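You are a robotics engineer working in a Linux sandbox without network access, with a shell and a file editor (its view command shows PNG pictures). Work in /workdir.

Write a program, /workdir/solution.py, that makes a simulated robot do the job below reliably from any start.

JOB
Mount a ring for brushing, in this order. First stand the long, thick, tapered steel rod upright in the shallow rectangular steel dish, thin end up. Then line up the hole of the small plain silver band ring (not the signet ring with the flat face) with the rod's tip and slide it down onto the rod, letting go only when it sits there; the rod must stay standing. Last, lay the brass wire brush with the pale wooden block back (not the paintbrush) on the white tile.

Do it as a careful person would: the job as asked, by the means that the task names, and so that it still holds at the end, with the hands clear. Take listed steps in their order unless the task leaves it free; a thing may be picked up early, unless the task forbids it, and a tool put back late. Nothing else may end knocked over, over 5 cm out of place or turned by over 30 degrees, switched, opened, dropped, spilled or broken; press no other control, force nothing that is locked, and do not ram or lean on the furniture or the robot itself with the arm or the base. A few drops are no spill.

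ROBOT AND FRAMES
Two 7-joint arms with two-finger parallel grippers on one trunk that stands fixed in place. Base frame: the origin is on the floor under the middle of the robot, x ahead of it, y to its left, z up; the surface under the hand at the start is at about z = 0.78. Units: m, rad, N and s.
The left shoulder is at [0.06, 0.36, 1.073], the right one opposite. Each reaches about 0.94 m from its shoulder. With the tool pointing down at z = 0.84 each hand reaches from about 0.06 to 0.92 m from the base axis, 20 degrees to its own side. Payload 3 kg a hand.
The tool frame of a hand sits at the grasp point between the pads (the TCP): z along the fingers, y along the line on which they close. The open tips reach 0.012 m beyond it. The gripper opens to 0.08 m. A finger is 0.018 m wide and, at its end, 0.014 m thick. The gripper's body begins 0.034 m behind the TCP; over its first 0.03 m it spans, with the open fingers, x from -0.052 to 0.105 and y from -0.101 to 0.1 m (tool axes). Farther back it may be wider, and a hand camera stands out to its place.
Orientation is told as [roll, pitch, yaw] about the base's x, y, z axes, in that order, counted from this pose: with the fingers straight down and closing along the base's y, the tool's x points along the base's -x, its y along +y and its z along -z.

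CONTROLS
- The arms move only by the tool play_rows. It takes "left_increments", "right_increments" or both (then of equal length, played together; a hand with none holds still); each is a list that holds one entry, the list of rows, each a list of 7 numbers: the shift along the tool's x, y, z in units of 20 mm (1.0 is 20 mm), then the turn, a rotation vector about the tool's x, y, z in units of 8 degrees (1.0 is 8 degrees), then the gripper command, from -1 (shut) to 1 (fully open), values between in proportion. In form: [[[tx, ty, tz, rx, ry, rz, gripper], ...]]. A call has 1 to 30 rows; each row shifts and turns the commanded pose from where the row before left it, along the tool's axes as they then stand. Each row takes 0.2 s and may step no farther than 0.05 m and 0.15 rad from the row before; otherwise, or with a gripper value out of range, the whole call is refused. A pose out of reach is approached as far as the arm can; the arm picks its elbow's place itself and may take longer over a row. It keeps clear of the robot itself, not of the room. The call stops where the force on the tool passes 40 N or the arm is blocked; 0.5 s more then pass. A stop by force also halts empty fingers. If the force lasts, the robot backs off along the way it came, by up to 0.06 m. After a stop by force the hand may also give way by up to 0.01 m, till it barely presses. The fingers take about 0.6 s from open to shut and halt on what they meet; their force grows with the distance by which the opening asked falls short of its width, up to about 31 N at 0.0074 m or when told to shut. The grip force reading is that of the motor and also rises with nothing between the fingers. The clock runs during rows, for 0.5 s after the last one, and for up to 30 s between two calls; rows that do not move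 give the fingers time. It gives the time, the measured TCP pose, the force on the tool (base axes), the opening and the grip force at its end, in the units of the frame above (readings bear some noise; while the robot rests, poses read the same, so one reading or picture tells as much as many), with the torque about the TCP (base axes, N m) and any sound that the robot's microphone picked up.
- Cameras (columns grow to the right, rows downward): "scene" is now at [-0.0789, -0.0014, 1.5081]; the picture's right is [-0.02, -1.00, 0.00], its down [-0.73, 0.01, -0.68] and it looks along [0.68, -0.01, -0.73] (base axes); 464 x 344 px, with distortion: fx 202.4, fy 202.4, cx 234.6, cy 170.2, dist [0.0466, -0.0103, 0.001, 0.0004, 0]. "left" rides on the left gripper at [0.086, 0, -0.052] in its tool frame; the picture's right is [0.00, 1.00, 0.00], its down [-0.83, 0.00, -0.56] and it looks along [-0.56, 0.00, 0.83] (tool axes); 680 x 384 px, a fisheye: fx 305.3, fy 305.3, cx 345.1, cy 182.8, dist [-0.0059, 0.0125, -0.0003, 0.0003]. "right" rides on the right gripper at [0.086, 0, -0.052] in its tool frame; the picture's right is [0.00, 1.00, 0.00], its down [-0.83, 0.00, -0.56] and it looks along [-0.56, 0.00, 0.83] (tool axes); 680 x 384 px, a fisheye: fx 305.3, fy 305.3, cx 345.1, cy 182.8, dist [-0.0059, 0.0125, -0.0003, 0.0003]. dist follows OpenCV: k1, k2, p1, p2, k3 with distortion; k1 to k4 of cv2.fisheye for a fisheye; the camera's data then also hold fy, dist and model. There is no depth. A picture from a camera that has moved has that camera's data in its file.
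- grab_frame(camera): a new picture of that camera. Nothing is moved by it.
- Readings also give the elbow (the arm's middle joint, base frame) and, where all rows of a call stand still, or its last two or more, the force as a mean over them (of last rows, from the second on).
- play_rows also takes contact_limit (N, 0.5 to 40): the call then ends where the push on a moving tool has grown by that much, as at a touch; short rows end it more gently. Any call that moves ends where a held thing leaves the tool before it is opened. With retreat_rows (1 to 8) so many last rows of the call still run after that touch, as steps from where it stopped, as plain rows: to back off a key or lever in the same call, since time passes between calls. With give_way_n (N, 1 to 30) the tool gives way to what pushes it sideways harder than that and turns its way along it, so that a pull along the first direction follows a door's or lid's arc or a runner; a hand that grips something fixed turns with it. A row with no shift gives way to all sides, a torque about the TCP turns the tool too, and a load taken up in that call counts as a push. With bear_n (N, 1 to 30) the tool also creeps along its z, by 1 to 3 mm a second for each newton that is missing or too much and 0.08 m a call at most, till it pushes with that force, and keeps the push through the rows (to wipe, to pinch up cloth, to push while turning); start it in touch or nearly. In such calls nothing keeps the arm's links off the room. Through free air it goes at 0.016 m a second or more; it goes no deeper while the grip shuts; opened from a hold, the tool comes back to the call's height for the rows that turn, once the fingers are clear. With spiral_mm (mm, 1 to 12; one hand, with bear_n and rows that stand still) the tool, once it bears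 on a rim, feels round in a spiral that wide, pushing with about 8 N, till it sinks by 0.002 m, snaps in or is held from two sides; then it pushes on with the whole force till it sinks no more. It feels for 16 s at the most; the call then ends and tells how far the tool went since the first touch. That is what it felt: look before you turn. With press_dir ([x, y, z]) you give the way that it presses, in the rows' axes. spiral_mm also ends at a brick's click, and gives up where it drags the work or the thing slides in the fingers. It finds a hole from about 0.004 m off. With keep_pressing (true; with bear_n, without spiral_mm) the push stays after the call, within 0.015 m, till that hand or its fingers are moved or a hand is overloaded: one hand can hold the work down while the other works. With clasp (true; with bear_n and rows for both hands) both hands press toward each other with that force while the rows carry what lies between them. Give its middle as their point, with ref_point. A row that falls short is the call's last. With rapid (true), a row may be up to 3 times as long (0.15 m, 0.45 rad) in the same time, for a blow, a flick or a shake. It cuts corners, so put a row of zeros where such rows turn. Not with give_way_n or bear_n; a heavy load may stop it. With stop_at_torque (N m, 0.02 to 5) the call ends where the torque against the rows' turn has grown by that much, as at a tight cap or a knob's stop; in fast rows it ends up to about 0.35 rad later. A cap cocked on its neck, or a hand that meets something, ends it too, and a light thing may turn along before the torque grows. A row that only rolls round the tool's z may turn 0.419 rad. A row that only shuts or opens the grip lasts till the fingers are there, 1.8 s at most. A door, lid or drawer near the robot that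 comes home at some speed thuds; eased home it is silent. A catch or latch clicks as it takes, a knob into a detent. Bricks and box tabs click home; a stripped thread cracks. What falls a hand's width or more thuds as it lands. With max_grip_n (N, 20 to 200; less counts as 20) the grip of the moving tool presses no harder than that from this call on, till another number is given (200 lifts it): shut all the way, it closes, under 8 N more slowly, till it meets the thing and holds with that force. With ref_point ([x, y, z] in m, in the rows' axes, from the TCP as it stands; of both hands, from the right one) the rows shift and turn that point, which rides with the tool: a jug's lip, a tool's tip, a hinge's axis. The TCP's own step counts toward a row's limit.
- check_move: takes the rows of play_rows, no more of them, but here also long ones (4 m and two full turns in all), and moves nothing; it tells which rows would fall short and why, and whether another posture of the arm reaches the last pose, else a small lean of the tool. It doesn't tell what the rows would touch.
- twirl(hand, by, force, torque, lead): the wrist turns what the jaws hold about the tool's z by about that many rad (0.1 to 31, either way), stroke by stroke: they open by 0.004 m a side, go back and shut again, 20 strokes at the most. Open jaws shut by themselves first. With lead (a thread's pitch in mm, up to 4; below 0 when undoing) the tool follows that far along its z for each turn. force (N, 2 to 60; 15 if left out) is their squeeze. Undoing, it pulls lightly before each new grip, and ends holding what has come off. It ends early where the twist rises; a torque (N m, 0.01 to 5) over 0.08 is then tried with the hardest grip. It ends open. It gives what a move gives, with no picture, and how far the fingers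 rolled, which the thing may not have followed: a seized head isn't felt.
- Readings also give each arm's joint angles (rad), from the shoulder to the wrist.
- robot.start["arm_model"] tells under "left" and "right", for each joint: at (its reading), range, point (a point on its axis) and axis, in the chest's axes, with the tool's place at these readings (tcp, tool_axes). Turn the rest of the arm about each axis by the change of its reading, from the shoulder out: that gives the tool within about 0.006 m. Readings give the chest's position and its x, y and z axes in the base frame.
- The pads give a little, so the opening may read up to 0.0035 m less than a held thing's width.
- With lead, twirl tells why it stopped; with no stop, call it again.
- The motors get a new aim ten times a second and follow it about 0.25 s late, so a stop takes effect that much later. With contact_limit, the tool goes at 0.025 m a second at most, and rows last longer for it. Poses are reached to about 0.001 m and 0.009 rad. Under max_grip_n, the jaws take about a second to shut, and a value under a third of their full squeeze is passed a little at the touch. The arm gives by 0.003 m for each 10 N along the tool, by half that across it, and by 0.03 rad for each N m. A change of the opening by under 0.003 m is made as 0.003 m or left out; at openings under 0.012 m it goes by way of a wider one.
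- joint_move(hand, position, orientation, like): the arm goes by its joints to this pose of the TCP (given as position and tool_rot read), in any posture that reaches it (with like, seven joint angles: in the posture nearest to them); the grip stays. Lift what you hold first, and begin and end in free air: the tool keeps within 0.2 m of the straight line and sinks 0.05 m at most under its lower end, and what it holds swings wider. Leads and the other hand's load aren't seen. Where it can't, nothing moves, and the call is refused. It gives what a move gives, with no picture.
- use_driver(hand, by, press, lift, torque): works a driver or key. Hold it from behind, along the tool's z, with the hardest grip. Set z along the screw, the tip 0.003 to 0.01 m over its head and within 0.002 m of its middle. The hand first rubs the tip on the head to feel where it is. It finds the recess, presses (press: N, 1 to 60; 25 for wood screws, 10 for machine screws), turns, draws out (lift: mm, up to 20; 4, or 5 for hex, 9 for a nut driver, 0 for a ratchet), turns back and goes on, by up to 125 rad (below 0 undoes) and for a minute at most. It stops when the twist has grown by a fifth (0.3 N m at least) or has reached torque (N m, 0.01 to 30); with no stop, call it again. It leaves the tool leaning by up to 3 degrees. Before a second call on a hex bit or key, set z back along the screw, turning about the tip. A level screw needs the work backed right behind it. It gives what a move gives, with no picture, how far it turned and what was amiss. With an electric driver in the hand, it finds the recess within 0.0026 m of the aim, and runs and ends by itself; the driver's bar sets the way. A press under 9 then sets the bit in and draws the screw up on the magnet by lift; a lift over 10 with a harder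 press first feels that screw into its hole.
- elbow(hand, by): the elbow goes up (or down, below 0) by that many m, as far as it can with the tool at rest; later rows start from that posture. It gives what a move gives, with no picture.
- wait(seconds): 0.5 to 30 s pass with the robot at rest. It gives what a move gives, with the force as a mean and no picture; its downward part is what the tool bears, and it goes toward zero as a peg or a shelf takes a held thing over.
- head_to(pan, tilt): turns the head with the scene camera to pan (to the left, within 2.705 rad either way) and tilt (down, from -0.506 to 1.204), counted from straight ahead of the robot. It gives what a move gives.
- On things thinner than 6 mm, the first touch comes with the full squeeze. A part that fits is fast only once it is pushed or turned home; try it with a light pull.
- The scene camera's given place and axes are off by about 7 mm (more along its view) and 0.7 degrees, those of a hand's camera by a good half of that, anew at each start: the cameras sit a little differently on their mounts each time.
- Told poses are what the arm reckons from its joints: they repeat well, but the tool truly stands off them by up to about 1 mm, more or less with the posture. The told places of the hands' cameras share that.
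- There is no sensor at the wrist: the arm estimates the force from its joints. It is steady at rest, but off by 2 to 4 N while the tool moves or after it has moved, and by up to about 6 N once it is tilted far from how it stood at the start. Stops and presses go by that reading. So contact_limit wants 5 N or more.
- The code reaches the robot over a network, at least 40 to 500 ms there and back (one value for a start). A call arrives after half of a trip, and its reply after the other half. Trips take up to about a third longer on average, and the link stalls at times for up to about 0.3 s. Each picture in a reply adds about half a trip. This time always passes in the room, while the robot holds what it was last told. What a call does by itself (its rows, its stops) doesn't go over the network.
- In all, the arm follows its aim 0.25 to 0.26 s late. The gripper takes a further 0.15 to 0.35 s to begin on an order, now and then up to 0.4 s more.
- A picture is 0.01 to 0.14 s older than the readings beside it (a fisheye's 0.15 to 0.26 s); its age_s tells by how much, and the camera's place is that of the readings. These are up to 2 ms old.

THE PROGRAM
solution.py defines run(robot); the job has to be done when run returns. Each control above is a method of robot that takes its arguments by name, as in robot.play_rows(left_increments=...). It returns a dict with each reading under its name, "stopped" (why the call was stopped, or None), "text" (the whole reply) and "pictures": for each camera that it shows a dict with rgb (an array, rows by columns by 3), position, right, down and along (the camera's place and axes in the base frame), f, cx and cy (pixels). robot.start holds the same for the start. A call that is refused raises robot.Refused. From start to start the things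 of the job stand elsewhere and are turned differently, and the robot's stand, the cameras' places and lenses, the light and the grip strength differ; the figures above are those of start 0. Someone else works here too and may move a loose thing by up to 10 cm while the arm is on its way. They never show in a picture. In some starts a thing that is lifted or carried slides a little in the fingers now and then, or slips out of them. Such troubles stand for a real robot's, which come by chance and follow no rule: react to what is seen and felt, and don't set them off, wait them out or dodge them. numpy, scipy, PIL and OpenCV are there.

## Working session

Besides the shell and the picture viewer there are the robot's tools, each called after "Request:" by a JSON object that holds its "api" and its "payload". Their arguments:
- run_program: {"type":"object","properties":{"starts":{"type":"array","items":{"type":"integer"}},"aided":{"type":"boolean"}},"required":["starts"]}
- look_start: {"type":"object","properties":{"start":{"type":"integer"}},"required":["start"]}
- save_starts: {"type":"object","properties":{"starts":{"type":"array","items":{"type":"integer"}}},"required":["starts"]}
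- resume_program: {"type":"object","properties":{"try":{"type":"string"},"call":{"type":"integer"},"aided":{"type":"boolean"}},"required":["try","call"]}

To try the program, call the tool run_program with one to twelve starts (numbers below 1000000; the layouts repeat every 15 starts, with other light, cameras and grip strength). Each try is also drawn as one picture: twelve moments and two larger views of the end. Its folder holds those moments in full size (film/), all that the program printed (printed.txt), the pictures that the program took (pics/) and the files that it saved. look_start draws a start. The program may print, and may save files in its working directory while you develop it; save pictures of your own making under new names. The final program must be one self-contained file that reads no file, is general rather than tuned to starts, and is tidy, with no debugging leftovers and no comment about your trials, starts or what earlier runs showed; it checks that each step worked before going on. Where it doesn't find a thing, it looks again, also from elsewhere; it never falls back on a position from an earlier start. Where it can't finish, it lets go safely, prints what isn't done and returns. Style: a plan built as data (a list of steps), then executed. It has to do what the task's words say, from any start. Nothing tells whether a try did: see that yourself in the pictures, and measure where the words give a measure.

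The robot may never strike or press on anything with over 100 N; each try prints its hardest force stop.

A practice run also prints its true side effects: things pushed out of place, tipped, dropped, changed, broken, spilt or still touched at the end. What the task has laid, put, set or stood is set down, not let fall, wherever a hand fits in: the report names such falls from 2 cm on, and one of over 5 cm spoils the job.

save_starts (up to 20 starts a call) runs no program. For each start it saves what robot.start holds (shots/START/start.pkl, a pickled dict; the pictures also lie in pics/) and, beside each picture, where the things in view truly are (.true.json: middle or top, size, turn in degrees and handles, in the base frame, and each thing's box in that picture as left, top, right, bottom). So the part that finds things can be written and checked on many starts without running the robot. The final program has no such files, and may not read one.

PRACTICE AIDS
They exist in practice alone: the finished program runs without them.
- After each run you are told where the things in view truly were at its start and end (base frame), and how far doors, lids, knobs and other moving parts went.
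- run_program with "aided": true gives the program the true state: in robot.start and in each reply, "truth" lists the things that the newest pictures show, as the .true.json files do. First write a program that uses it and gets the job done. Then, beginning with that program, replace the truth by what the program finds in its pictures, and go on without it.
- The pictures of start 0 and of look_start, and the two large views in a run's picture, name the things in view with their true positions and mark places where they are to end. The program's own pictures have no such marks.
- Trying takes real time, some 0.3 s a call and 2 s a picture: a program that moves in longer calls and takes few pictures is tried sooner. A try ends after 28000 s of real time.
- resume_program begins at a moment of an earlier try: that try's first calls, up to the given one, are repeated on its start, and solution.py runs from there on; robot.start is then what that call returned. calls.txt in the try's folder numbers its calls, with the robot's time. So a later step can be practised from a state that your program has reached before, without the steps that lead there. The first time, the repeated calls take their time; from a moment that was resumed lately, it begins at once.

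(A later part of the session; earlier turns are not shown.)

View /tmp/o.png

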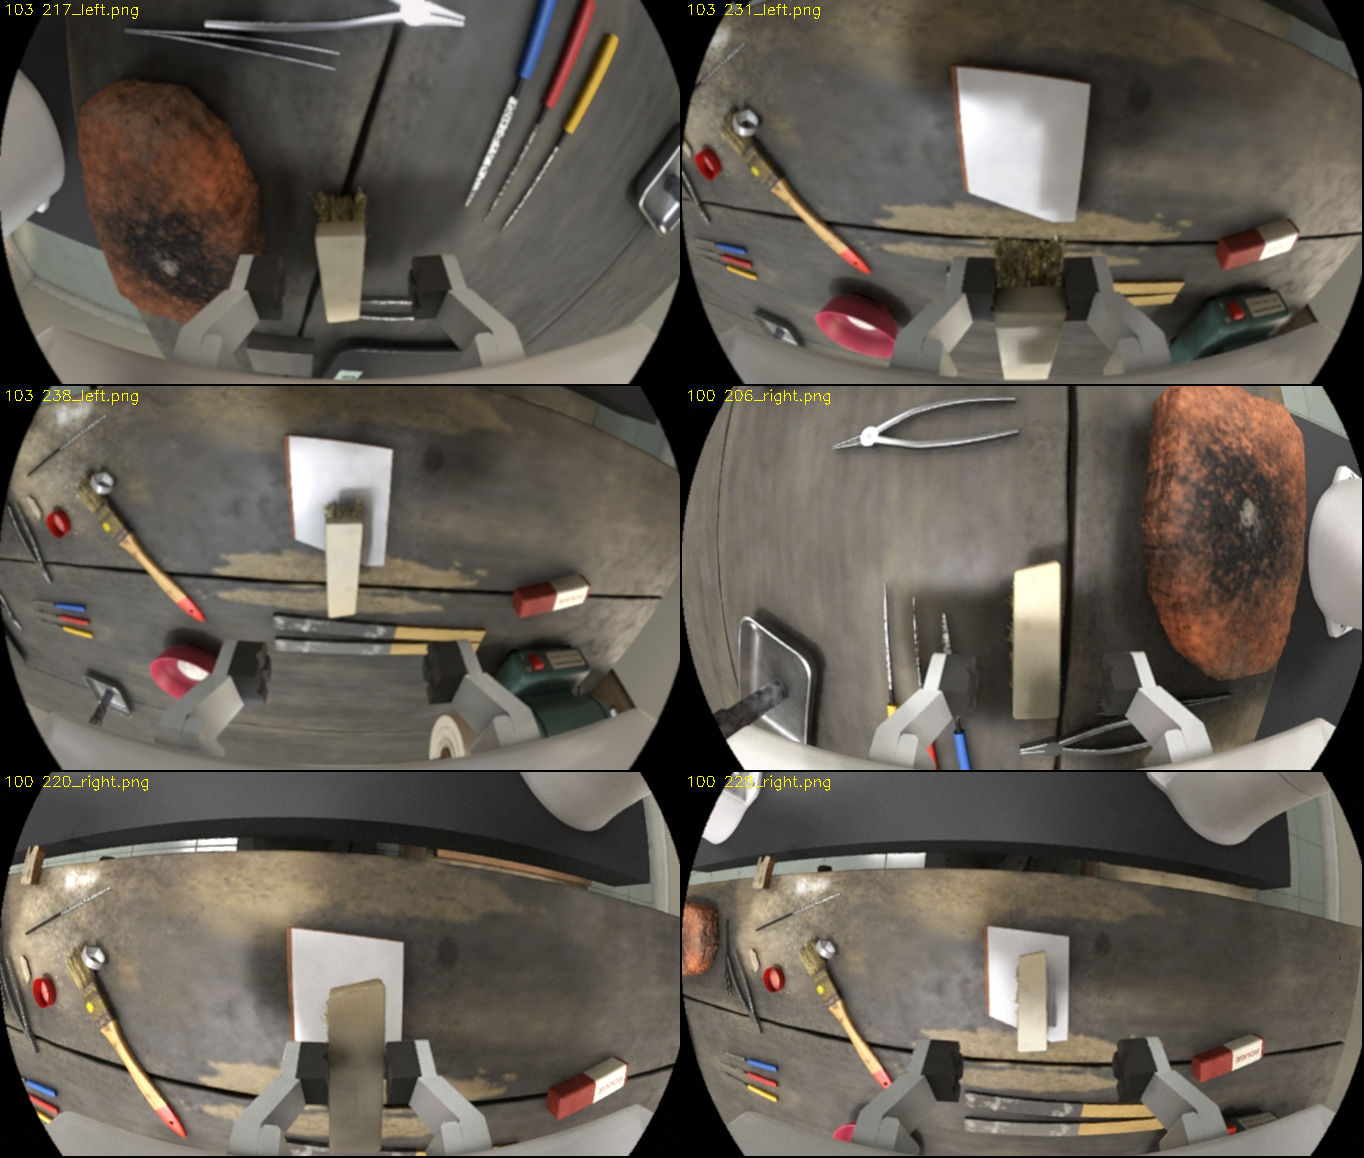

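```bash
cd /workdir && md5sum solution.py && ls && wc -l src/*.py && cat src/h_job.py
```

```text
c3df28baecff72008bd9108a32d523d7  solution.py
dev
pics
runs
shots
solution.py
src
start0
tr.py
  112 src/a_head.py
  149 src/b_view.py
   76 src/c_height.py
  223 src/d_find.py
  203 src/e_fit.py
  160 src/f_arm.py
  127 src/g_hand.py
  486 src/h_job.py
 1536 total


# ---------------------------------------------------------------- the job

# Camera places over one half of the table: x, distance to the side, azimuth of the camera's side of the tool, tilt.
LOOKOUTS = [(0.46, 0.14, 2.84, 0.3), (0.45, 0.40, 3.64, 0.3), (0.28, 0.33, 3.34, 0.5),
            (0.28, 0.08, 2.34, 0.5), (0.38, 0.22, 1.57, 0.5), (0.44, 0.02, 0.54, 0.5),
            (0.63, 0.06, -0.06, 0.55), (0.64, 0.28, 0.44, 0.55), (0.60, 0.22, 1.54, 0.5)]
AZIMUTHS = np.radians(np.arange(0, 360, 10))


class Job:
    """The hands, and what is known of the bench."""

    def __init__(self, robot):
        self.robot, self.hands = robot, [Hand(robot, side) for side in SIDES]
        self.terrain = Terrain(np.full(Terrain.grid.shape, TALLEST, np.float32))
        self.calibrated = self.surveyed = self.ring_mounted = self.brush_set_down = False
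        self.surveys = self.setbacks = 0
        self.rod = self.tip = self.dish = self.ring = self.brush = self.tile = self.tile_shape = None
        self.first_views = self.route = self.held = self.taken = None

    @property
    def obstacles(self):
        return self.terrain if self.tip is None else self.terrain.painted([self.tip], 0.02, float(self.tip[2] - TABLE))

    def go(self, route):
        """Brings a hand to the start of its route, with the other one out of the way."""
        if route is None:
            raise Setback("the place is out of reach or too cramped")
        self.route = route
        for hand in self.hands:
            if hand is not route.hand:
                self.park(hand)
        route.hand.travel(route, self.obstacles)
        return route

    def park(self, hand):
        if not is_parked(hand):
            hand.travel(best_route(hand, [Route([parking(hand)])], self.obstacles, hand.opening), self.obstacles)

    def view_from(self, hand, camera, azimuth, tilt):
        """A picture from about this camera place, or None if the hand cannot get there."""
        routes, points = [], np.vstack([BODY_POINTS, finger_points(0.08)])
        for rise in (0.0, 0.05, 0.1):
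            for swing in (0.0, -0.5, 0.5):
                axes = leaning(azimuth + swing, tilt)
                position = camera + rise * UP - axes @ CAMERA_IN_TOOL
                if self.obstacles.room(placed(points, position, axes), 0.04) > 0.04:
                    routes.append(Route([(position, axes)], -40 * rise - 4 * abs(swing)))
        with suppress(Setback):
            self.go(best_route(hand, routes, self.obstacles, hand.opening) if routes else None)
            return hand.look()

    def choose(self, takes, gives, opening):
        """The best way to take a thing, for a hand that can also bring it where it belongs."""
        options = [best_route(hand, [route for route in takes if route.detail == detail], self.obstacles, opening)
                   for hand in self.hands for detail in {route.detail for route in takes}]
        best, best_merit = None, -np.inf
        for take in sorted(filter(None, options), key=lambda route: -route.merit):
            give = take.merit > best_merit and best_route(take.hand, gives(take.detail), self.terrain, opening)
            if give and take.merit + 0.5 * give.merit > best_merit:
                best, best_merit = take, take.merit + 0.5 * give.merit
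        return best

    def pick(self, pose, widths, least_width, held, outline_points):
        """Comes down on a thing, shuts the fingers, checks by their opening that they have it, and lifts it."""
        hand = self.route.hand
        hand.move(*stack(pose, 0.02)[0])
        if hand.move(*pose, step=0.002, touch=8):
            raise Setback("the fingers met something on the way down")
        hand.grip(0.0)
        if not widths[0] < hand.width < widths[1]:
            raise Setback("the fingers did not close on the thing")
        self.taken, self.held = hand.pose, held.gripped_at(hand.pose)
        hand.load, hand.least_width = (outline_points - hand.pose[0]) @ hand.pose[1], least_width
        hand.shift(0.025 * UP, step=0.005)


def parking(hand):
    sign = SIDES[hand.side]
    return np.array([0.30, sign * 0.60, 1.15]), leaning(np.pi + sign * 0.7, 0.0)


def is_parked(hand):
    return np.linalg.norm(hand.pose[0] - parking(hand)[0]) < 0.02


def need(**things):
    for name, thing in things.items():
        if thing is None:
            raise Setback(f"the {name} is not to be seen")


def stack(pose, *rises):
    return [(pose[0] + rise * UP, pose[1]) for rise in rises]


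def offset_from(thing, point):
    """How far a point is from the middle of a thing, along it and across it."""
    return np.abs((point - thing.place) @ heading(thing.yaw + np.array([0, np.pi / 2])).T)


def survey(job):
    """Looks over the bench with both hand cameras, each time from other places, and finds the things and what stands in
    the way."""
    views, shift = [], min(job.surveys, 1) * 0.03 * heading(2.4 * job.surveys)
    job.surveys += 1
    for hand in job.hands:
        sign = SIDES[hand.side]
        hand.grip(0.08)
        views += filter(None, [job.view_from(hand, shift + (x, sign * y, 1.12), sign * azimuth, tilt)
                               for x, y, azimuth, tilt in LOOKOUTS])
    job.calibrated = job.calibrated or calibrate(views)
    if not job.calibrated or len(views) < len(LOOKOUTS):
        raise Setback("the pictures do not cover the table")
    take_stock(job, views)


def take_stock(job, views):
    job.first_views = job.first_views or views
    job.terrain = Terrain(measure_heights(views, Terrain.grid))
    job.dish = locate(DISH, views, WORK_AREA)
    job.tip = None if job.tip is None else find_standing_rod(views, job.tip)
    if job.tip is None:
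        job.rod = find_lying_rod(views, job.terrain)
    else:
        job.rod = Placement(job.tip - (ROD_LENGTH - ROD_BALANCE) * UP, UP)
    job.ring_mounted = job.tip is not None and (job.ring_mounted or ring_on_rod(views, job.tip) > 0.08)
    job.ring = None if job.ring_mounted else locate(RING, views, WORK_AREA) or find_fallen_ring(views, job.first_views)
    job.tile = locate(job.tile_shape, views, WORK_AREA) if job.tile_shape else find_tile(views, job.dish)
    job.tile_shape = job.tile_shape or job.tile and job.tile.shape
    job.brush = locate_any(BRUSHES, views, WORK_AREA)
    if job.tile and not job.brush:
        job.brush = locate_any(BRUSHES_ON_TILE, views, around(job.tile.place, 0.05))
    job.surveyed = True


# ---------------------------------------------------------------- the rod

def rod_stands(job):
    return job.tip is not None and (job.dish is None or all(offset_from(job.dish, job.tip) < np.array(DISH_SIZE) / 2))


def rod_grip(rod, lean, along):
    """The rod is taken at its point of balance or that far along from it, with the camera toward its thin end."""
    axes = leaning(bearing(rod.axis), -lean)
    middle = np.maximum(rod.point + along * rod.axis, (-np.inf, -np.inf, TABLE + ROD.height))
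    return middle - ROD_GRIP_DEPTH * axes[:, 2], axes


def rod_points(rod):
    return rod.point + (np.linspace(0, ROD_LENGTH, 12)[:, None] - ROD_BALANCE) * rod.axis


def rod_pose(held, foot, azimuth, slope=np.pi / 2):
    """The pose that holds the rod's thick end at the foot, with the rod rising from there toward the azimuth."""
    axis = np.cos(slope) * heading(azimuth) + np.sin(slope) * UP
    return held.brought_to(foot + ROD_BALANCE * axis, azimuth, axis)


def floor_of(dish):
    return np.append(dish.place[:2], TABLE + DISH_FLOOR)


def rim_of(dish):
    rim = outline(*DISH_SIZE, DISH_CORNER, -0.002)[0] * np.exp(1j * dish.yaw)
    return dish.place[:2] + np.column_stack([rim.real, rim.imag])


def rod_routes(job, held):
    """Ways to tip the rod up low over bare table beside the dish, stand it in the dish and draw back."""
    routes = []
    for azimuth in AZIMUTHS:
        back, side = -heading(azimuth), heading(azimuth + np.pi / 2)
        feet = floor_of(job.dish) + [0.03 * UP, 0 * UP, 0.09 * back, 0.12 * back + 0.1 * UP]
        for foot in feet[0] + 0.1 * back + np.outer((-0.12, 0.12), side):
            clutter = job.terrain.height(foot - np.outer(np.linspace(0, ROD_LENGTH, 12), back), 0.04).max()
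            poses = [rod_pose(held, foot, azimuth, slope) for slope in (0.0, 0.5, 1.0)]
            poses += [rod_pose(held, place, azimuth) for place in feet]
            merit = -20 * np.sqrt(clutter) - 2 * np.linalg.norm(poses[0][0] - job.rod.point)
            routes.append(Route(poses, merit, azimuth))
    return routes


def take_rod(job):
    need(rod=job.rod, dish=job.dish)
    (take_lying_rod if job.tip is None else take_standing_rod)(job)


def take_standing_rod(job):
    """A rod that has come to stand outside the dish is taken from the side."""
    grips = [(job.rod.point - ROD_GRIP_DEPTH * axes[:, 2], axes)
             for axes in (leaning(azimuth, 1.4) for azimuth in AZIMUTHS)]
    takes = [Route([(position - 0.12 * axes[:, 2], axes), (position, axes)]) for position, axes in grips]
    route = job.go(job.choose(takes, lambda _: rod_routes(job, job.rod.gripped_at(grips[0])), 0.08))
    job.tip = None
    job.pick(route.poses[1], ROD_GRIP_WIDTH + np.array([-0.0015, 0.0015]), 0.008, job.rod, rod_points(job.rod))


def take_lying_rod(job):
    rod, opening = job.rod, 0.034
    job.terrain = job.terrain.painted(rod_points(rod), 0.024, 0.0).painted(rim_of(job.dish), 0.002, DISH_RIM)
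    takes = [Route(stack(rod_grip(rod, lean, along), 0.12, 0.0), 4 * (lean - 0.2) - 50 * abs(along), (lean, along))
             for lean in (0.2, 0.1, 0.0) for along in (0.0, 0.018, -0.03, 0.036, 0.054)]
    route = job.go(job.choose(takes, lambda way: rod_routes(job, rod.gripped_at(rod_grip(rod, *way))), opening))
    hand = route.hand
    views = [hand.look()]
    hand.grip(opening)
    hand.move(*stack(route.poses[1], 0.035)[0])
    seen, score = fit_lying_rod(views + [hand.look()], rod, [0, 0.004, 0, 0, 0.05])
    if score < 0.2 + 30 * np.linalg.norm(seen.point - rod.point) or seen.axis @ rod.axis < 0.99:
        raise Setback("the rod is no longer where it was")
    widths = ROD_GRIP_WIDTH - 2 * ROD_TAPER * route.detail[1] + np.array([-0.0015, 0.0015])
    job.pick(rod_grip(seen, *route.detail), widths, 0.008, seen, rod_points(seen))


def tip_up_rod(job):
    """Tips the rod up beside the dish and tells how it lies in the fingers. If either has moved, the way is planned
    anew."""
    hand = job.route.hand
    for _ in range(3):
        route = job.go(best_route(hand, rod_routes(job, job.held), job.terrain, 0.07))
        hand.move(*route.poses[1])
        views, expected = hand.look_from(route.poses[2:3]), job.dish.place
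        job.dish = locate(DISH, views, around(expected, 0.12))
        need(dish=job.dish)
        held = fit_held_rod(views[0], job.held, hand.width)
        if held.axis @ job.held.axis < np.cos(0.12):
            job.held, hand.load = held, rod_points(held)
        elif np.linalg.norm(job.dish.place - expected) < 0.02:
            return held
    raise Setback("the rod keeps turning in the fingers")


def stand_rod(job):
    hand, held = job.route.hand, tip_up_rod(job)
    foot, azimuth = floor_of(job.dish), job.route.detail
    for _ in range(4):
        hand.move(*rod_pose(held, foot + 0.028 * UP, azimuth))
        if not hand.lower(0.028, 6):
            raise Setback("the rod found no floor")
        view = hand.look()
        held = fit_held_rod(view, job.held, hand.width)
        balance, axis = held.seen_from(view)
        if np.arccos(axis[2]) < 0.03:
            break
        hand.shift(0.02 * UP, step=0.01)
    else:
        raise Setback("the rod does not stay upright in the fingers")
    if balance[2] - ROD_BALANCE > foot[2] + 0.009:
        raise Setback("the rod came down on something above the floor of the dish")
    job.tip = np.append(balance[:2], foot[2] + ROD_LENGTH)
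    hand.grip(0.03)
    hand.grip(0.07)
    hand.shift(-0.09 * heading(azimuth), step=0.012)
    views = [hand.look()]
    hand.shift(-0.03 * heading(azimuth) + 0.1 * UP)
    views.append(hand.look())
    job.dish = locate(DISH, views, around(foot, 0.12))
    need(dish=job.dish)
    if fit_standing_rod(views, job.tip, 0.004)[1] < 0.45 or not rod_stands(job):
        raise Setback("the rod is not standing in the dish")


# ---------------------------------------------------------------- the ring

def ring_grip(ring, azimuth, tilt):
    """The fingers lean, so that the camera can see through the ring, and end just above what it lies on."""
    height = 0.012 * np.cos(tilt) + 0.009 * abs(np.sin(tilt)) + 0.0017
    return ring.place + (height - RING_HEIGHT) * UP, leaning(azimuth, tilt)


def ring_placement(ring, azimuth):
    if ring.shape is TIPPED_RING:
        return Placement(np.append(ring.place[:2], TABLE + RING_OUTSIDE), heading(azimuth))
    return Placement(ring.place - RING_HEIGHT / 2 * UP, UP)


def ring_routes(job, held):
    """Ways to come up to the rod low, look at its tip from both sides, lower the ring onto it and draw back."""
    routes = []
    for azimuth in AZIMUTHS:
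        position, axes = held.brought_to(job.tip, azimuth)
        back = -heading(azimuth)
        for side in np.outer((-0.06, 0.06), heading(azimuth + np.pi / 2)):
            looks = np.array([0.05 * back + side, 0.075 * back, 0.05 * back - side]) + 0.02 * UP
            offsets = (0.12 * back + side - 0.17 * UP, *looks, -RING_SEAT * UP, 0.06 * back - RING_SEAT * UP)
            routes.append(Route([(position + offset, axes) for offset in offsets],
                                -4 * np.linalg.norm(position + offsets[0] - job.ring.place), azimuth))
    return routes


def take_ring(job):
    """The ring is taken across its outside: from any side if it lies flat, along its axis if it has tipped over."""
    need(ring=job.ring)
    ring, tipped, opening = job.ring, job.ring.shape is TIPPED_RING, 0.026
    azimuths, tilts = (ring.yaw + np.array([0, np.pi]), (-0.35, -0.2, 0.0)) if tipped else (AZIMUTHS, (0.78, 0.6, 0.4))
    job.terrain = job.terrain.painted([ring.place], 0.013, 0.0)

    def gives(tilt):
        return ring_routes(job, ring_placement(ring, 0.0).gripped_at(ring_grip(ring, 0.0, tilt)))

    takes = [Route(stack(ring_grip(ring, azimuth, tilt), 0.08, 0.0), -4 * abs(tilt - tilts[0]), tilt)
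             for azimuth in azimuths for tilt in tilts]
    route = job.go(job.choose(takes, gives, opening))
    hand, azimuth = route.hand, bearing(route.poses[0][1][:, 0])
    hand.grip(opening)
    for rise in () if tipped else (0.05, 0.02):
        hand.move(*stack(ring_grip(ring, azimuth, route.detail), rise)[0])
        ring = locate(ring.shape, [hand.look()], around(ring.place, 0.006), 0.6)
        need(ring=ring)
    job.pick(ring_grip(ring, azimuth, route.detail), (0.0135, 0.0175), 0.0133, ring_placement(ring, azimuth),
             ring.place[None] - RING_HEIGHT * UP)


def line_up_ring(job, ahead, play):
    """Measures the rod's tip and the ring in the same pictures, and brings the ring just above the tip, or that much
    ahead of it."""
    route, hand = job.route, job.route.hand
    views = hand.look_from(route.poses[1:4])
    tip, score = fit_standing_rod(views, job.tip, 0.008, (0.12, ROD_LENGTH))
    if score < 0.35:
        raise Setback("the rod is no longer where it stood")
    job.tip, job.held = tip, fit_held_ring(views, job.held, play)
    hand.home_in(*job.held.brought_to(tip + ahead * heading(route.detail) + 0.014 * UP, route.detail))


def mount_ring(job):
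    """Lowers the ring till it sits. If it meets the rod's tip instead, that tells how high it is in the fingers."""
    hand, play = job.route.hand, 0.006
    job.go(best_route(hand, ring_routes(job, job.held), job.terrain, 0.05))
    for ahead in (0.0, 0.0, 0.0013, -0.0013, 0.0):
        line_up_ring(job, ahead, play)
        touched = hand.lower(0.014 + RING_SEAT, 5)
        depth = job.tip[2] - (hand.pose[0] + hand.pose[1] @ job.held.point)[2]
        if touched and depth > RING_SEAT - 0.01:
            break
        if depth < 0.005:
            job.held, play = job.held.moved((depth + RING_HEIGHT / 2) * job.held.axis, np.zeros(3)), 0.001
        hand.shift((depth + 0.03) * UP, step=0.004)
    else:
        raise Setback("the ring did not slide down to its seat")
    back = -heading(job.route.detail)
    hand.grip(0.045)
    hand.shift(0.06 * back, step=0.01)
    views = [hand.look()]
    hand.shift(0.02 * back + 0.06 * UP)
    views.append(hand.look())
    job.tip, score = fit_standing_rod(views, job.tip, 0.004)
    job.ring_mounted = score > 0.35 and ring_on_rod(views, job.tip) > 0.3
    if not job.ring_mounted:
        raise Setback("the ring is not sitting on the standing rod")


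# ---------------------------------------------------------------- the brush

def brush_lies(job):
    seen = bool(job.brush_set_down and job.brush and job.tile)
    return seen and all(offset_from(job.tile, job.brush.place) < (0.022, 0.015))


def brush_grip(brush, swing, tilt):
    return brush.place - 0.009 * UP, leaning(brush.yaw + swing, tilt)


def brush_routes(tile, held, height):
    return [Route(stack(held.brought_to(tile.place + height * UP, tile.yaw + swing), 0.07, 0.0))
            for swing in (0.0, np.pi)]


def take_brush(job):
    """The brush is taken across, whether it stands on its bristles or lies on its side."""
    need(brush=job.brush, tile=job.tile)
    brush, (width, height) = job.brush, job.brush.shape.section
    half, opening = BRUSH_LENGTH / 2 * heading(brush.yaw), width + 0.024
    job.terrain = job.terrain.painted([brush.place - 0.75 * half, brush.place + 0.75 * half], width / 2 + 0.013, 0.0)

    def gives(way):
        return brush_routes(job.tile, Placement(brush.place, UP).gripped_at(brush_grip(brush, *way)), height)

    takes = [Route(stack(brush_grip(brush, swing, tilt), 0.08, 0.0), 0.0, (swing, tilt))
             for swing in (0.0, np.pi) for tilt in (0.0, 0.25, 0.5)]
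    route = job.go(job.choose(takes, gives, opening))
    hand = route.hand
    hand.grip(opening)
    hand.shift(-0.03 * UP)
    brush = locate(brush.shape, [hand.look()], around(brush.place, 0.01), 0.45)
    need(brush=brush)
    brush.yaw += np.pi * (np.cos(brush.yaw - job.brush.yaw) < 0)
    job.brush_set_down = False
    job.pick(brush_grip(brush, *route.detail), (width - 0.005, width + 0.006), 0.015, Placement(brush.place, UP),
             brush.place - height * UP + np.outer((-1, 0, 1), half))


def lay_brush(job):
    hand, (width, height) = job.route.hand, job.brush.shape.section
    for _ in range(3):
        route = job.go(best_route(hand, brush_routes(job.tile, job.held, height), job.obstacles, 0.05))
        tile = locate(job.tile_shape, [hand.look()], around(job.tile.place, 0.12), 0.75)
        need(tile=tile)
        if np.linalg.norm(tile.place - job.tile.place) < 0.006:
            break
        job.tile = tile
    hand.move(*stack(route.poses[1], 0.03)[0])
    if not hand.lower(0.03, 6):
        raise Setback("the brush found no floor")
    hand.grip(width + 0.035)
    hand.shift(0.12 * UP)
    job.brush_set_down, job.brush = True, locate_any(BRUSHES_ON_TILE, [hand.look()], around(job.tile.place, 0.02))
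    if not brush_lies(job):
        raise Setback("the brush is not lying on the tile")


# ---------------------------------------------------------------- the plan

def free_hand(job):
    """Sets a held thing down where it was taken, opens the fingers and draws the hand clear. A rod that was let go may
    be standing there."""
    hand = job.route.hand
    if hand.load is not None:
        with suppress(Setback):
            job.go(best_route(hand, [Route(stack(job.taken, 0.06))], job.obstacles, 0.0))
    if hand.load is not None:
        hand.move(np.append(hand.aim[0][:2], job.taken[0][2] - 0.008), step=0.0015, touch=10)
    if job.tip is None and job.held is not None:
        job.tip = np.append(hand.pose[0][:2], TABLE + DISH_FLOOR + ROD_LENGTH)
    if hand.opening == 0:
        hand.grip(max(0.03, hand.width + 0.02))
    for offset in (-0.04 * hand.aim[1][:, 2], np.clip(1.05 - hand.pose[0][2], 0, 0.15) * UP):
        with suppress(Setback):
            hand.shift(offset)
    job.route = None


def park_hands(job):
    for hand in job.hands:
        job.park(hand)


@dataclass
class Step:
    what: str
    actions: tuple
    is_done: object


TAKING_STOCK = [
    Step("free the hand", (free_hand,), lambda job: job.surveyed or job.route is None),
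    Step("look over the bench", (survey,), lambda job: job.surveyed),
]
WORK = [
    Step("stand the rod in the dish", (take_rod, stand_rod), rod_stands),
    Step("slide the ring onto the rod", (take_ring, mount_ring), lambda job: job.ring_mounted),
    Step("lay the brush on the tile", (take_brush, lay_brush), brush_lies),
]
LEAVING = [Step("draw the hands back", (park_hands,), lambda job: all(map(is_parked, job.hands)))]
PLAN = TAKING_STOCK + WORK + LEAVING
MOST_SETBACKS = 12


def open_steps(job, steps):
    return (step for step in steps if not step.is_done(job))


def attempt(job, step):
    """Carries out a step. A setback reopens the steps that take stock, and the posture in which it came is avoided from
    then on."""
    try:
        for action in step.actions:
            action(job)
    except (Setback, job.robot.Refused) as trouble:
        print(f"Could not {step.what}: {trouble}")
        job.setbacks, job.surveyed = job.setbacks + 1, False
        if job.route:
            job.route.hand.mishaps.append(job.route.posture)


def run(robot):
    job = Job(robot)
    while job.setbacks < MOST_SETBACKS and (step := next(open_steps(job, PLAN), None)):
        attempt(job, step)
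    for step in open_steps(job, TAKING_STOCK + LEAVING):
        attempt(job, step)
    for step in open_steps(job, PLAN):
        print("Not done:", step.what)
```

```bash
cd /workdir && cat src/g_hand.py src/f_arm.py
```

```text
# ---------------------------------------------------------------- moving a hand

class Hand:
    """One arm with its gripper and camera. Rows count from the pose last asked for, which is kept as the aim."""

    def __init__(self, robot, side):
        self.robot, self.side, self.arm = robot, side, Arm(robot.start, side)
        self.mount, self.opening, self.mishaps = np.zeros(6), 0.08, []
        self.load, self.least_width = None, 0.0
        self.note(robot.start)
        self.aim = self.pose

    def note(self, reply):
        axes = Rotation.from_euler("xyz", reply[f"{self.side}_tool_rot"]).as_matrix() @ TOOL_DOWN
        self.pose = np.array(reply[f"{self.side}_position"]), axes
        self.joints, self.width = np.array(reply[f"{self.side}_joint angles"]), reply[f"{self.side}_gripper_width"]

    def settle_up(self, reply, may_touch=False):
        """Takes in the reply to a move; tells whether a touch ended it, and raises if anything else went wrong."""
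        self.note(reply)
        astray = (np.linalg.norm(self.pose[0] - self.aim[0]) > 0.005
                  or Rotation.from_matrix(self.pose[1].T @ self.aim[1]).magnitude() > 0.05)
        if reply["stopped"] or astray:
            self.aim = self.pose
        if self.load is not None and (self.width < self.least_width or "left the tool" in (reply["stopped"] or "")):
            self.load = None
            raise Setback("the thing slipped out of the fingers")
        if (reply["stopped"] or astray) and not may_touch:
            raise Setback(reply["stopped"] or "the hand fell short of its aim")
        return bool(reply["stopped"] or astray)

    def play(self, rows, **options):
        rows = [[*map(float, row), self.opening / 0.04 - 1] for row in rows]
        return self.robot.play_rows(**{f"{self.side}_increments": [rows]}, **options)

    def move(self, position, axes=None, step=0.025, touch=None):
        """Goes on a straight line; with touch (N), it stops at a contact and tells so."""
        start, start_axes = self.aim
        spin = np.zeros(3) if axes is None else Rotation.from_matrix(start_axes.T @ axes).as_rotvec()
        count = int(max(1, np.ceil(np.linalg.norm(position - start) / step), np.ceil(np.linalg.norm(spin) / 0.08)))
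        rows = [np.append((position - start) @ start_axes @ turn(spin * i / count) / 0.02, spin / np.radians(8)) / count
                for i in range(count)]
        for last in reversed(range(count, 0, -30)):
            self.aim = start + (position - start) * last / count, start_axes @ turn(spin * last / count)
            if self.settle_up(self.play(rows[:last][-30:], **({"contact_limit": touch} if touch else {})), bool(touch)):
                return True
        return False

    def shift(self, offset, **options):
        return self.move(self.aim[0] + offset, **options)

    def lower(self, depth, force):
        """Lowers a load that should come to rest at this depth, and tells whether it was stopped. The force reading may
        mislead, so a stop well short of that depth counts only if it comes again at the same height."""
        level, last_stop = self.aim[0][2] - depth, np.inf
        while self.shift((level - 0.012 - self.aim[0][2]) * UP, step=0.0015, touch=force):
            height = self.pose[0][2]
            if height < level + 0.003 or height > last_stop - 0.0015:
                return True
            last_stop = height
        return False

    def grip(self, opening):
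        self.opening = opening
        if opening > 0:
            self.load = None
        self.settle_up(self.play([np.zeros(6)] * 2))

    def look(self):
        self.settle_up(self.robot.wait(seconds=0.5))
        return View(self.robot.grab_frame(camera=self.side)["pictures"][self.side], self.mount, self.pose, self.width)

    def look_from(self, poses):
        views = []
        for pose in poses:
            self.move(*pose)
            views.append(self.look())
        return views

    def path_to(self, posture, terrain):
        """The lowest clear way to a posture: the place to rise to, and the postures to pass from there. A load is kept
        level, in short strides."""
        ends = np.array([self.joints, posture])
        places, axes = self.arm.forward(ends)[:2]
        points = np.vstack([BODY_POINTS, finger_points(self.opening)[::3]] + ([] if self.load is None else [self.load]))
        stride = np.inf if self.load is None else 0.08
        for level in places[:, 2].min() + np.arange(0, 0.45, 0.015):
            floor = (-np.inf, -np.inf, level)
            moved, reached = self.arm.solve(np.maximum(places, floor), axes, ends)
            ends[reached], places[reached] = moved[reached], np.maximum(places, floor)[reached]
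            count = int(max(np.abs(ends[1] - ends[0]).max() / 0.7, np.linalg.norm(places[1] - places[0]) / stride)) + 2
            stops, passed = self.arm.solve(np.linspace(*places, count), None, np.linspace(*ends, count))
            if self.load is not None:
                stops = self.arm.levelled(stops)
            fine = np.vstack([np.linspace(a, b, 12) for a, b in zip(stops, stops[1:])])
            at, tool = self.arm.forward(fine)[:2]
            clear = terrain.room(placed(points, at, tool), 0.025).min() > 0.018
            if passed.all() and clear and self.arm.room(fine, terrain).min() > -0.012:
                return places[0], stops[1:]
        raise Setback("there is no clear way for the arm")

    def travel(self, route, terrain):
        """Goes up, across by the joints, and down to the route's first pose."""
        start, stops = self.path_to(route.posture, terrain)
        if start[2] > self.pose[0][2] + 0.008:
            self.shift((start[2] - self.pose[0][2]) * UP)
        for joints, position, axes in zip(stops, *self.arm.forward(stops)[:2]):
            orientation = Rotation.from_matrix(axes @ TOOL_DOWN).as_euler("xyz")
            reply = self.robot.joint_move(hand=self.side, position=position.tolist(), orientation=orientation.tolist(),
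                                          like=joints.tolist())
            self.aim = position, axes
            self.settle_up(reply)
        self.move(*route.poses[0])

    def home_in(self, position, axes):
        """Comes straight down to a pose; what the arm is off by sideways is made up for in a new descent."""
        aim = position
        for _ in range(6):
            self.move(aim + 0.01 * UP, axes, step=0.015)
            self.move(aim, step=0.0015)
            self.settle_up(self.robot.wait(seconds=0.5))
            error = (position - self.pose[0]) * (1, 1, 0)
            if np.linalg.norm(error) < 0.0004:
                break
            aim = aim + 0.6 * error


# ---------------------------------------------------------------- reach and clearance

class Terrain:
    """The heights of what stands on the table. Beyond its sides, where nothing is seen, they count as tall."""
    grid = Grid(WORK_AREA, 0.002)

    def __init__(self, heights):
        self.heights, self.widened = heights, {}

    def height(self, points, margin=0.0):
        """The greatest height within the margin of each point."""
        if margin not in self.widened:
            disc = cv2.getStructuringElement(cv2.MORPH_ELLIPSE, (2 * round(margin / self.grid.cell) + 1,) * 2)
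            self.widened[margin] = np.pad(np.pad(cv2.dilate(self.heights, disc), ((1, 1), (0, 0))), ((0, 0), (1, 1)),
                                          constant_values=TALLEST)
        index = [np.clip(np.rint(i).astype(int) + 1, 0, n + 1)
                 for i, n in zip(self.grid.index(points), self.grid.shape)]
        return self.widened[margin][tuple(index)]

    def room(self, points, margin):
        """How far the lowest of each set of points is above the things around it."""
        return (points[..., 2] - TABLE - self.height(points, margin)).min(-1)

    def painted(self, points, radius, height):
        """A copy in which a round-ended stroke through the points has this height."""
        heights = self.heights.copy()
        corners = np.int32(np.rint(self.grid.index(np.array([points[0], *points]))[::-1]).T)
        cv2.polylines(heights, [corners.copy()], False, height, round(2 * radius / self.grid.cell))
        return Terrain(heights)


def finger_points(opening):
    return np.vstack([box_points(*box, 0.005) for box in finger_boxes(opening)])


BODY_POINTS = np.vstack([box_points(*box, 0.012) for box in (
    ((-0.024, 0.024), (-0.101, 0.101), (-0.09, -0.034)), ((-0.052, -0.024), (-0.02, 0.02), (-0.085, -0.047)),
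    ((0.024, 0.1), (-0.02, 0.02), (-0.075, -0.05)), ((0.1, 0.115), (-0.02, 0.02), (-0.085, -0.066)),
    ((-0.04, 0.04), (-0.04, 0.04), (-0.16, -0.09)))])


def placed(points, position, axes):
    """Tool-frame points in the base frame, for one pose or many."""
    return position[..., None, :] + points @ np.swapaxes(axes, -1, -2)


class Arm:
    """The kinematics of one arm, for many postures at once."""
    SEEDS = np.array([[0.3 - swivel, 0.3, swivel, 2.0, q5, 0.9, q7]
                      for swivel, q5, q7 in product((0.0, -0.7, 0.7), (-1.3, 0.0, 1.3), (-2.8, -0.8, 1.2))
                      if swivel == 0 or q5 == 0])

    def __init__(self, start, side):
        model = start["arm_model"][side]
        chest, origin = np.array(start["chest axes"]).T, np.array(start["chest position"])
        self.rest = np.array(model["at"])
        self.low, self.high = np.array(model["range"]).T
        self.pivots = np.array(model["point"]) @ chest.T + origin
        self.axes = unit(np.array(model["axis"]) @ chest.T)
        self.tcp = chest @ model["tcp"] + origin
        self.tool = Rotation.from_matrix(chest @ np.array(model["tool_axes"]).T).as_matrix()
        shoulders = [np.array(start["arm_model"][s]["point"][0]) @ chest.T + origin for s in SIDES]
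        self.columns = np.array(shoulders + [origin - (0.1, 0, 0)])

    def forward(self, joints):
        """The tool's position and axes, and each joint's pivot and axis."""
        rotation, shift = np.tile(np.eye(3), (len(joints), 1, 1)), np.zeros((len(joints), 3))
        pivots, axes = np.zeros((2, len(joints), 7, 3))
        for i, (pivot, axis) in enumerate(zip(self.pivots, self.axes)):
            pivots[:, i], axes[:, i] = rotation @ pivot + shift, rotation @ axis
            rotation = rotation @ turn((joints[:, i:i + 1] - self.rest[i]) * axis)
            shift = pivots[:, i] - rotation @ pivot
        return rotation @ self.tcp + shift, rotation @ self.tool, pivots, axes

    def solve(self, position, axes, seeds, rounds=40):
        """Postures near the seeds that reach the poses (the positions alone, without axes), and which of them do."""
        joints, low, high = np.array(seeds, float), self.low + 0.08, self.high - 0.08
        for _ in range(rounds):
            at, tool, pivots, spins = self.forward(joints)
            error, slopes = position - at, np.cross(spins, at[:, None] - pivots)
            if axes is not None:
                error = np.hstack([error, 0.3 * Rotation.from_matrix(axes @ np.swapaxes(tool, 1, 2)).as_rotvec()])
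                slopes = np.concatenate([slopes, 0.3 * spins], 2)
            for _ in range(2):
                square = np.swapaxes(slopes, 1, 2) @ slopes + 4e-4 * np.eye(error.shape[1])
                change = (slopes @ np.linalg.solve(square, error[..., None]))[..., 0]
                slopes = slopes * ~((joints <= low) & (change < 0) | (joints >= high) & (change > 0))[..., None]
            joints = np.clip(joints + change / np.maximum(1, np.abs(change).max(1, keepdims=True) / 0.35), low, high)
        return joints, np.linalg.norm(error, axis=1) < 0.001

    def levelled(self, joints):
        """A row of postures in which, as far as can be, the tool leans no more than it does at the two ends."""
        at, tool = self.forward(joints)[:2]
        upright = np.einsum("nij,nj->ni", tool, unit(np.linspace(UP @ tool[0], UP @ tool[-1], len(joints))))
        moved, reached = self.solve(at, turn(np.cross(upright, UP)) @ tool, joints)
        return np.where((reached & (np.abs(moved - joints).max(1) < 0.7))[:, None], moved, joints)

    def room(self, joints, terrain):
        """How far the forearm and wrist keep above the things on the table, and from the robot's own columns."""
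        _, tool, pivots, _ = self.forward(joints)
        spine = [pivots[:, 3] + share * (pivots[:, 4] - pivots[:, 3]) for share in np.linspace(0, 1, 7)]
        spine = np.stack(spine + [pivots[:, 6] + offset * tool[..., 2] for offset in (0.0, -0.05, -0.1, -0.15)], 1)
        apart = np.linalg.norm((spine[:, 6:, None] - self.columns)[..., :2], axis=-1).min((1, 2))
        return np.minimum(terrain.room(spine, 0.08) - 0.06, apart - 0.16)

    def ease(self, joints):
        """How comfortable postures are: away from limits, from the stretched arm and the aligned wrist, with the elbow
        up."""
        slack = np.minimum(joints - self.low, self.high - joints).min(1)
        elbow = self.forward(joints)[2][:, 3, 2] - self.pivots[0, 2]
        bend, wrist = np.minimum(joints[:, 3] - 0.45, 0.6), np.minimum(np.abs(joints[:, 5]), 0.4)
        return 2 * (np.minimum(slack, 0.45) + bend / 2 + wrist + np.minimum(elbow, 0.25)) - 2.8


def crowding(terrain, position, axes, opening):
    """How cramped the hand is at these poses, from 0 to 1, and whether it would surely run into something."""
    fingers, body = placed(finger_points(opening), position, axes), placed(BODY_POINTS, position, axes)
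    depths = [np.maximum(-terrain.room(fingers, margin), 0.002 + margin - terrain.room(body, 0.002 + 2 * margin))
              for margin in (0.0, 0.002, 0.004, 0.008)]
    depths = np.clip(np.array(depths) / 0.007, 0, 1)
    return np.tensordot([0.5, 0.25, 0.15, 0.1], depths, 1), depths[0] == 1


@dataclass
class Route:
    """Poses that a hand passes on straight lines, from a posture that it travels to."""
    poses: list
    merit: float = 0.0
    detail: object = None
    hand: object = None
    posture: np.ndarray = None


def best_route(hand, routes, terrain, opening):
    """The route, with its posture, that is clearest and easiest for the hand; None if it can follow none."""
    positions, axes = (np.array([[pose[k] for pose in route.poses] for route in routes]) for k in (0, 1))
    cramped, blocked = (values.max(1) for values in crowding(terrain, positions, axes, opening))
    seeds = np.vstack([hand.arm.SEEDS, hand.joints])
    which = np.repeat(np.flatnonzero(~blocked), len(seeds))
    if not len(which):
        return None
    joints = np.tile(seeds, (len(which) // len(seeds), 1))
    merit = np.array([route.merit for route in routes])[which] - 8 * cramped[which]
    ease = np.full(len(which), np.inf)
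    for k in range(positions.shape[1]):
        moved, reached = hand.arm.solve(positions[which, k], axes[which, k], joints, 15 if k else 40)
        if k == 0:
            first = joints = moved
        room = hand.arm.room(moved, terrain)
        keep = reached & (room > 0) & (np.abs(moved - joints).max(1) < 0.8)
        ease = np.minimum(ease, hand.arm.ease(moved) + 20 * np.minimum(room - 0.04, 0))
        which, first, joints, merit, ease = (values[keep] for values in (which, first, moved, merit, ease))
        if not len(which):
            return None
    mishaps = sum(np.abs(first - posture).max(1) < 0.3 for posture in hand.mishaps)
    merit = merit + ease - 0.03 * np.abs(first - hand.joints).sum(1) - mishaps
    best = merit.argmax()
    return Route(routes[which[best]].poses, merit[best], routes[which[best]].detail, hand, first[best])
```

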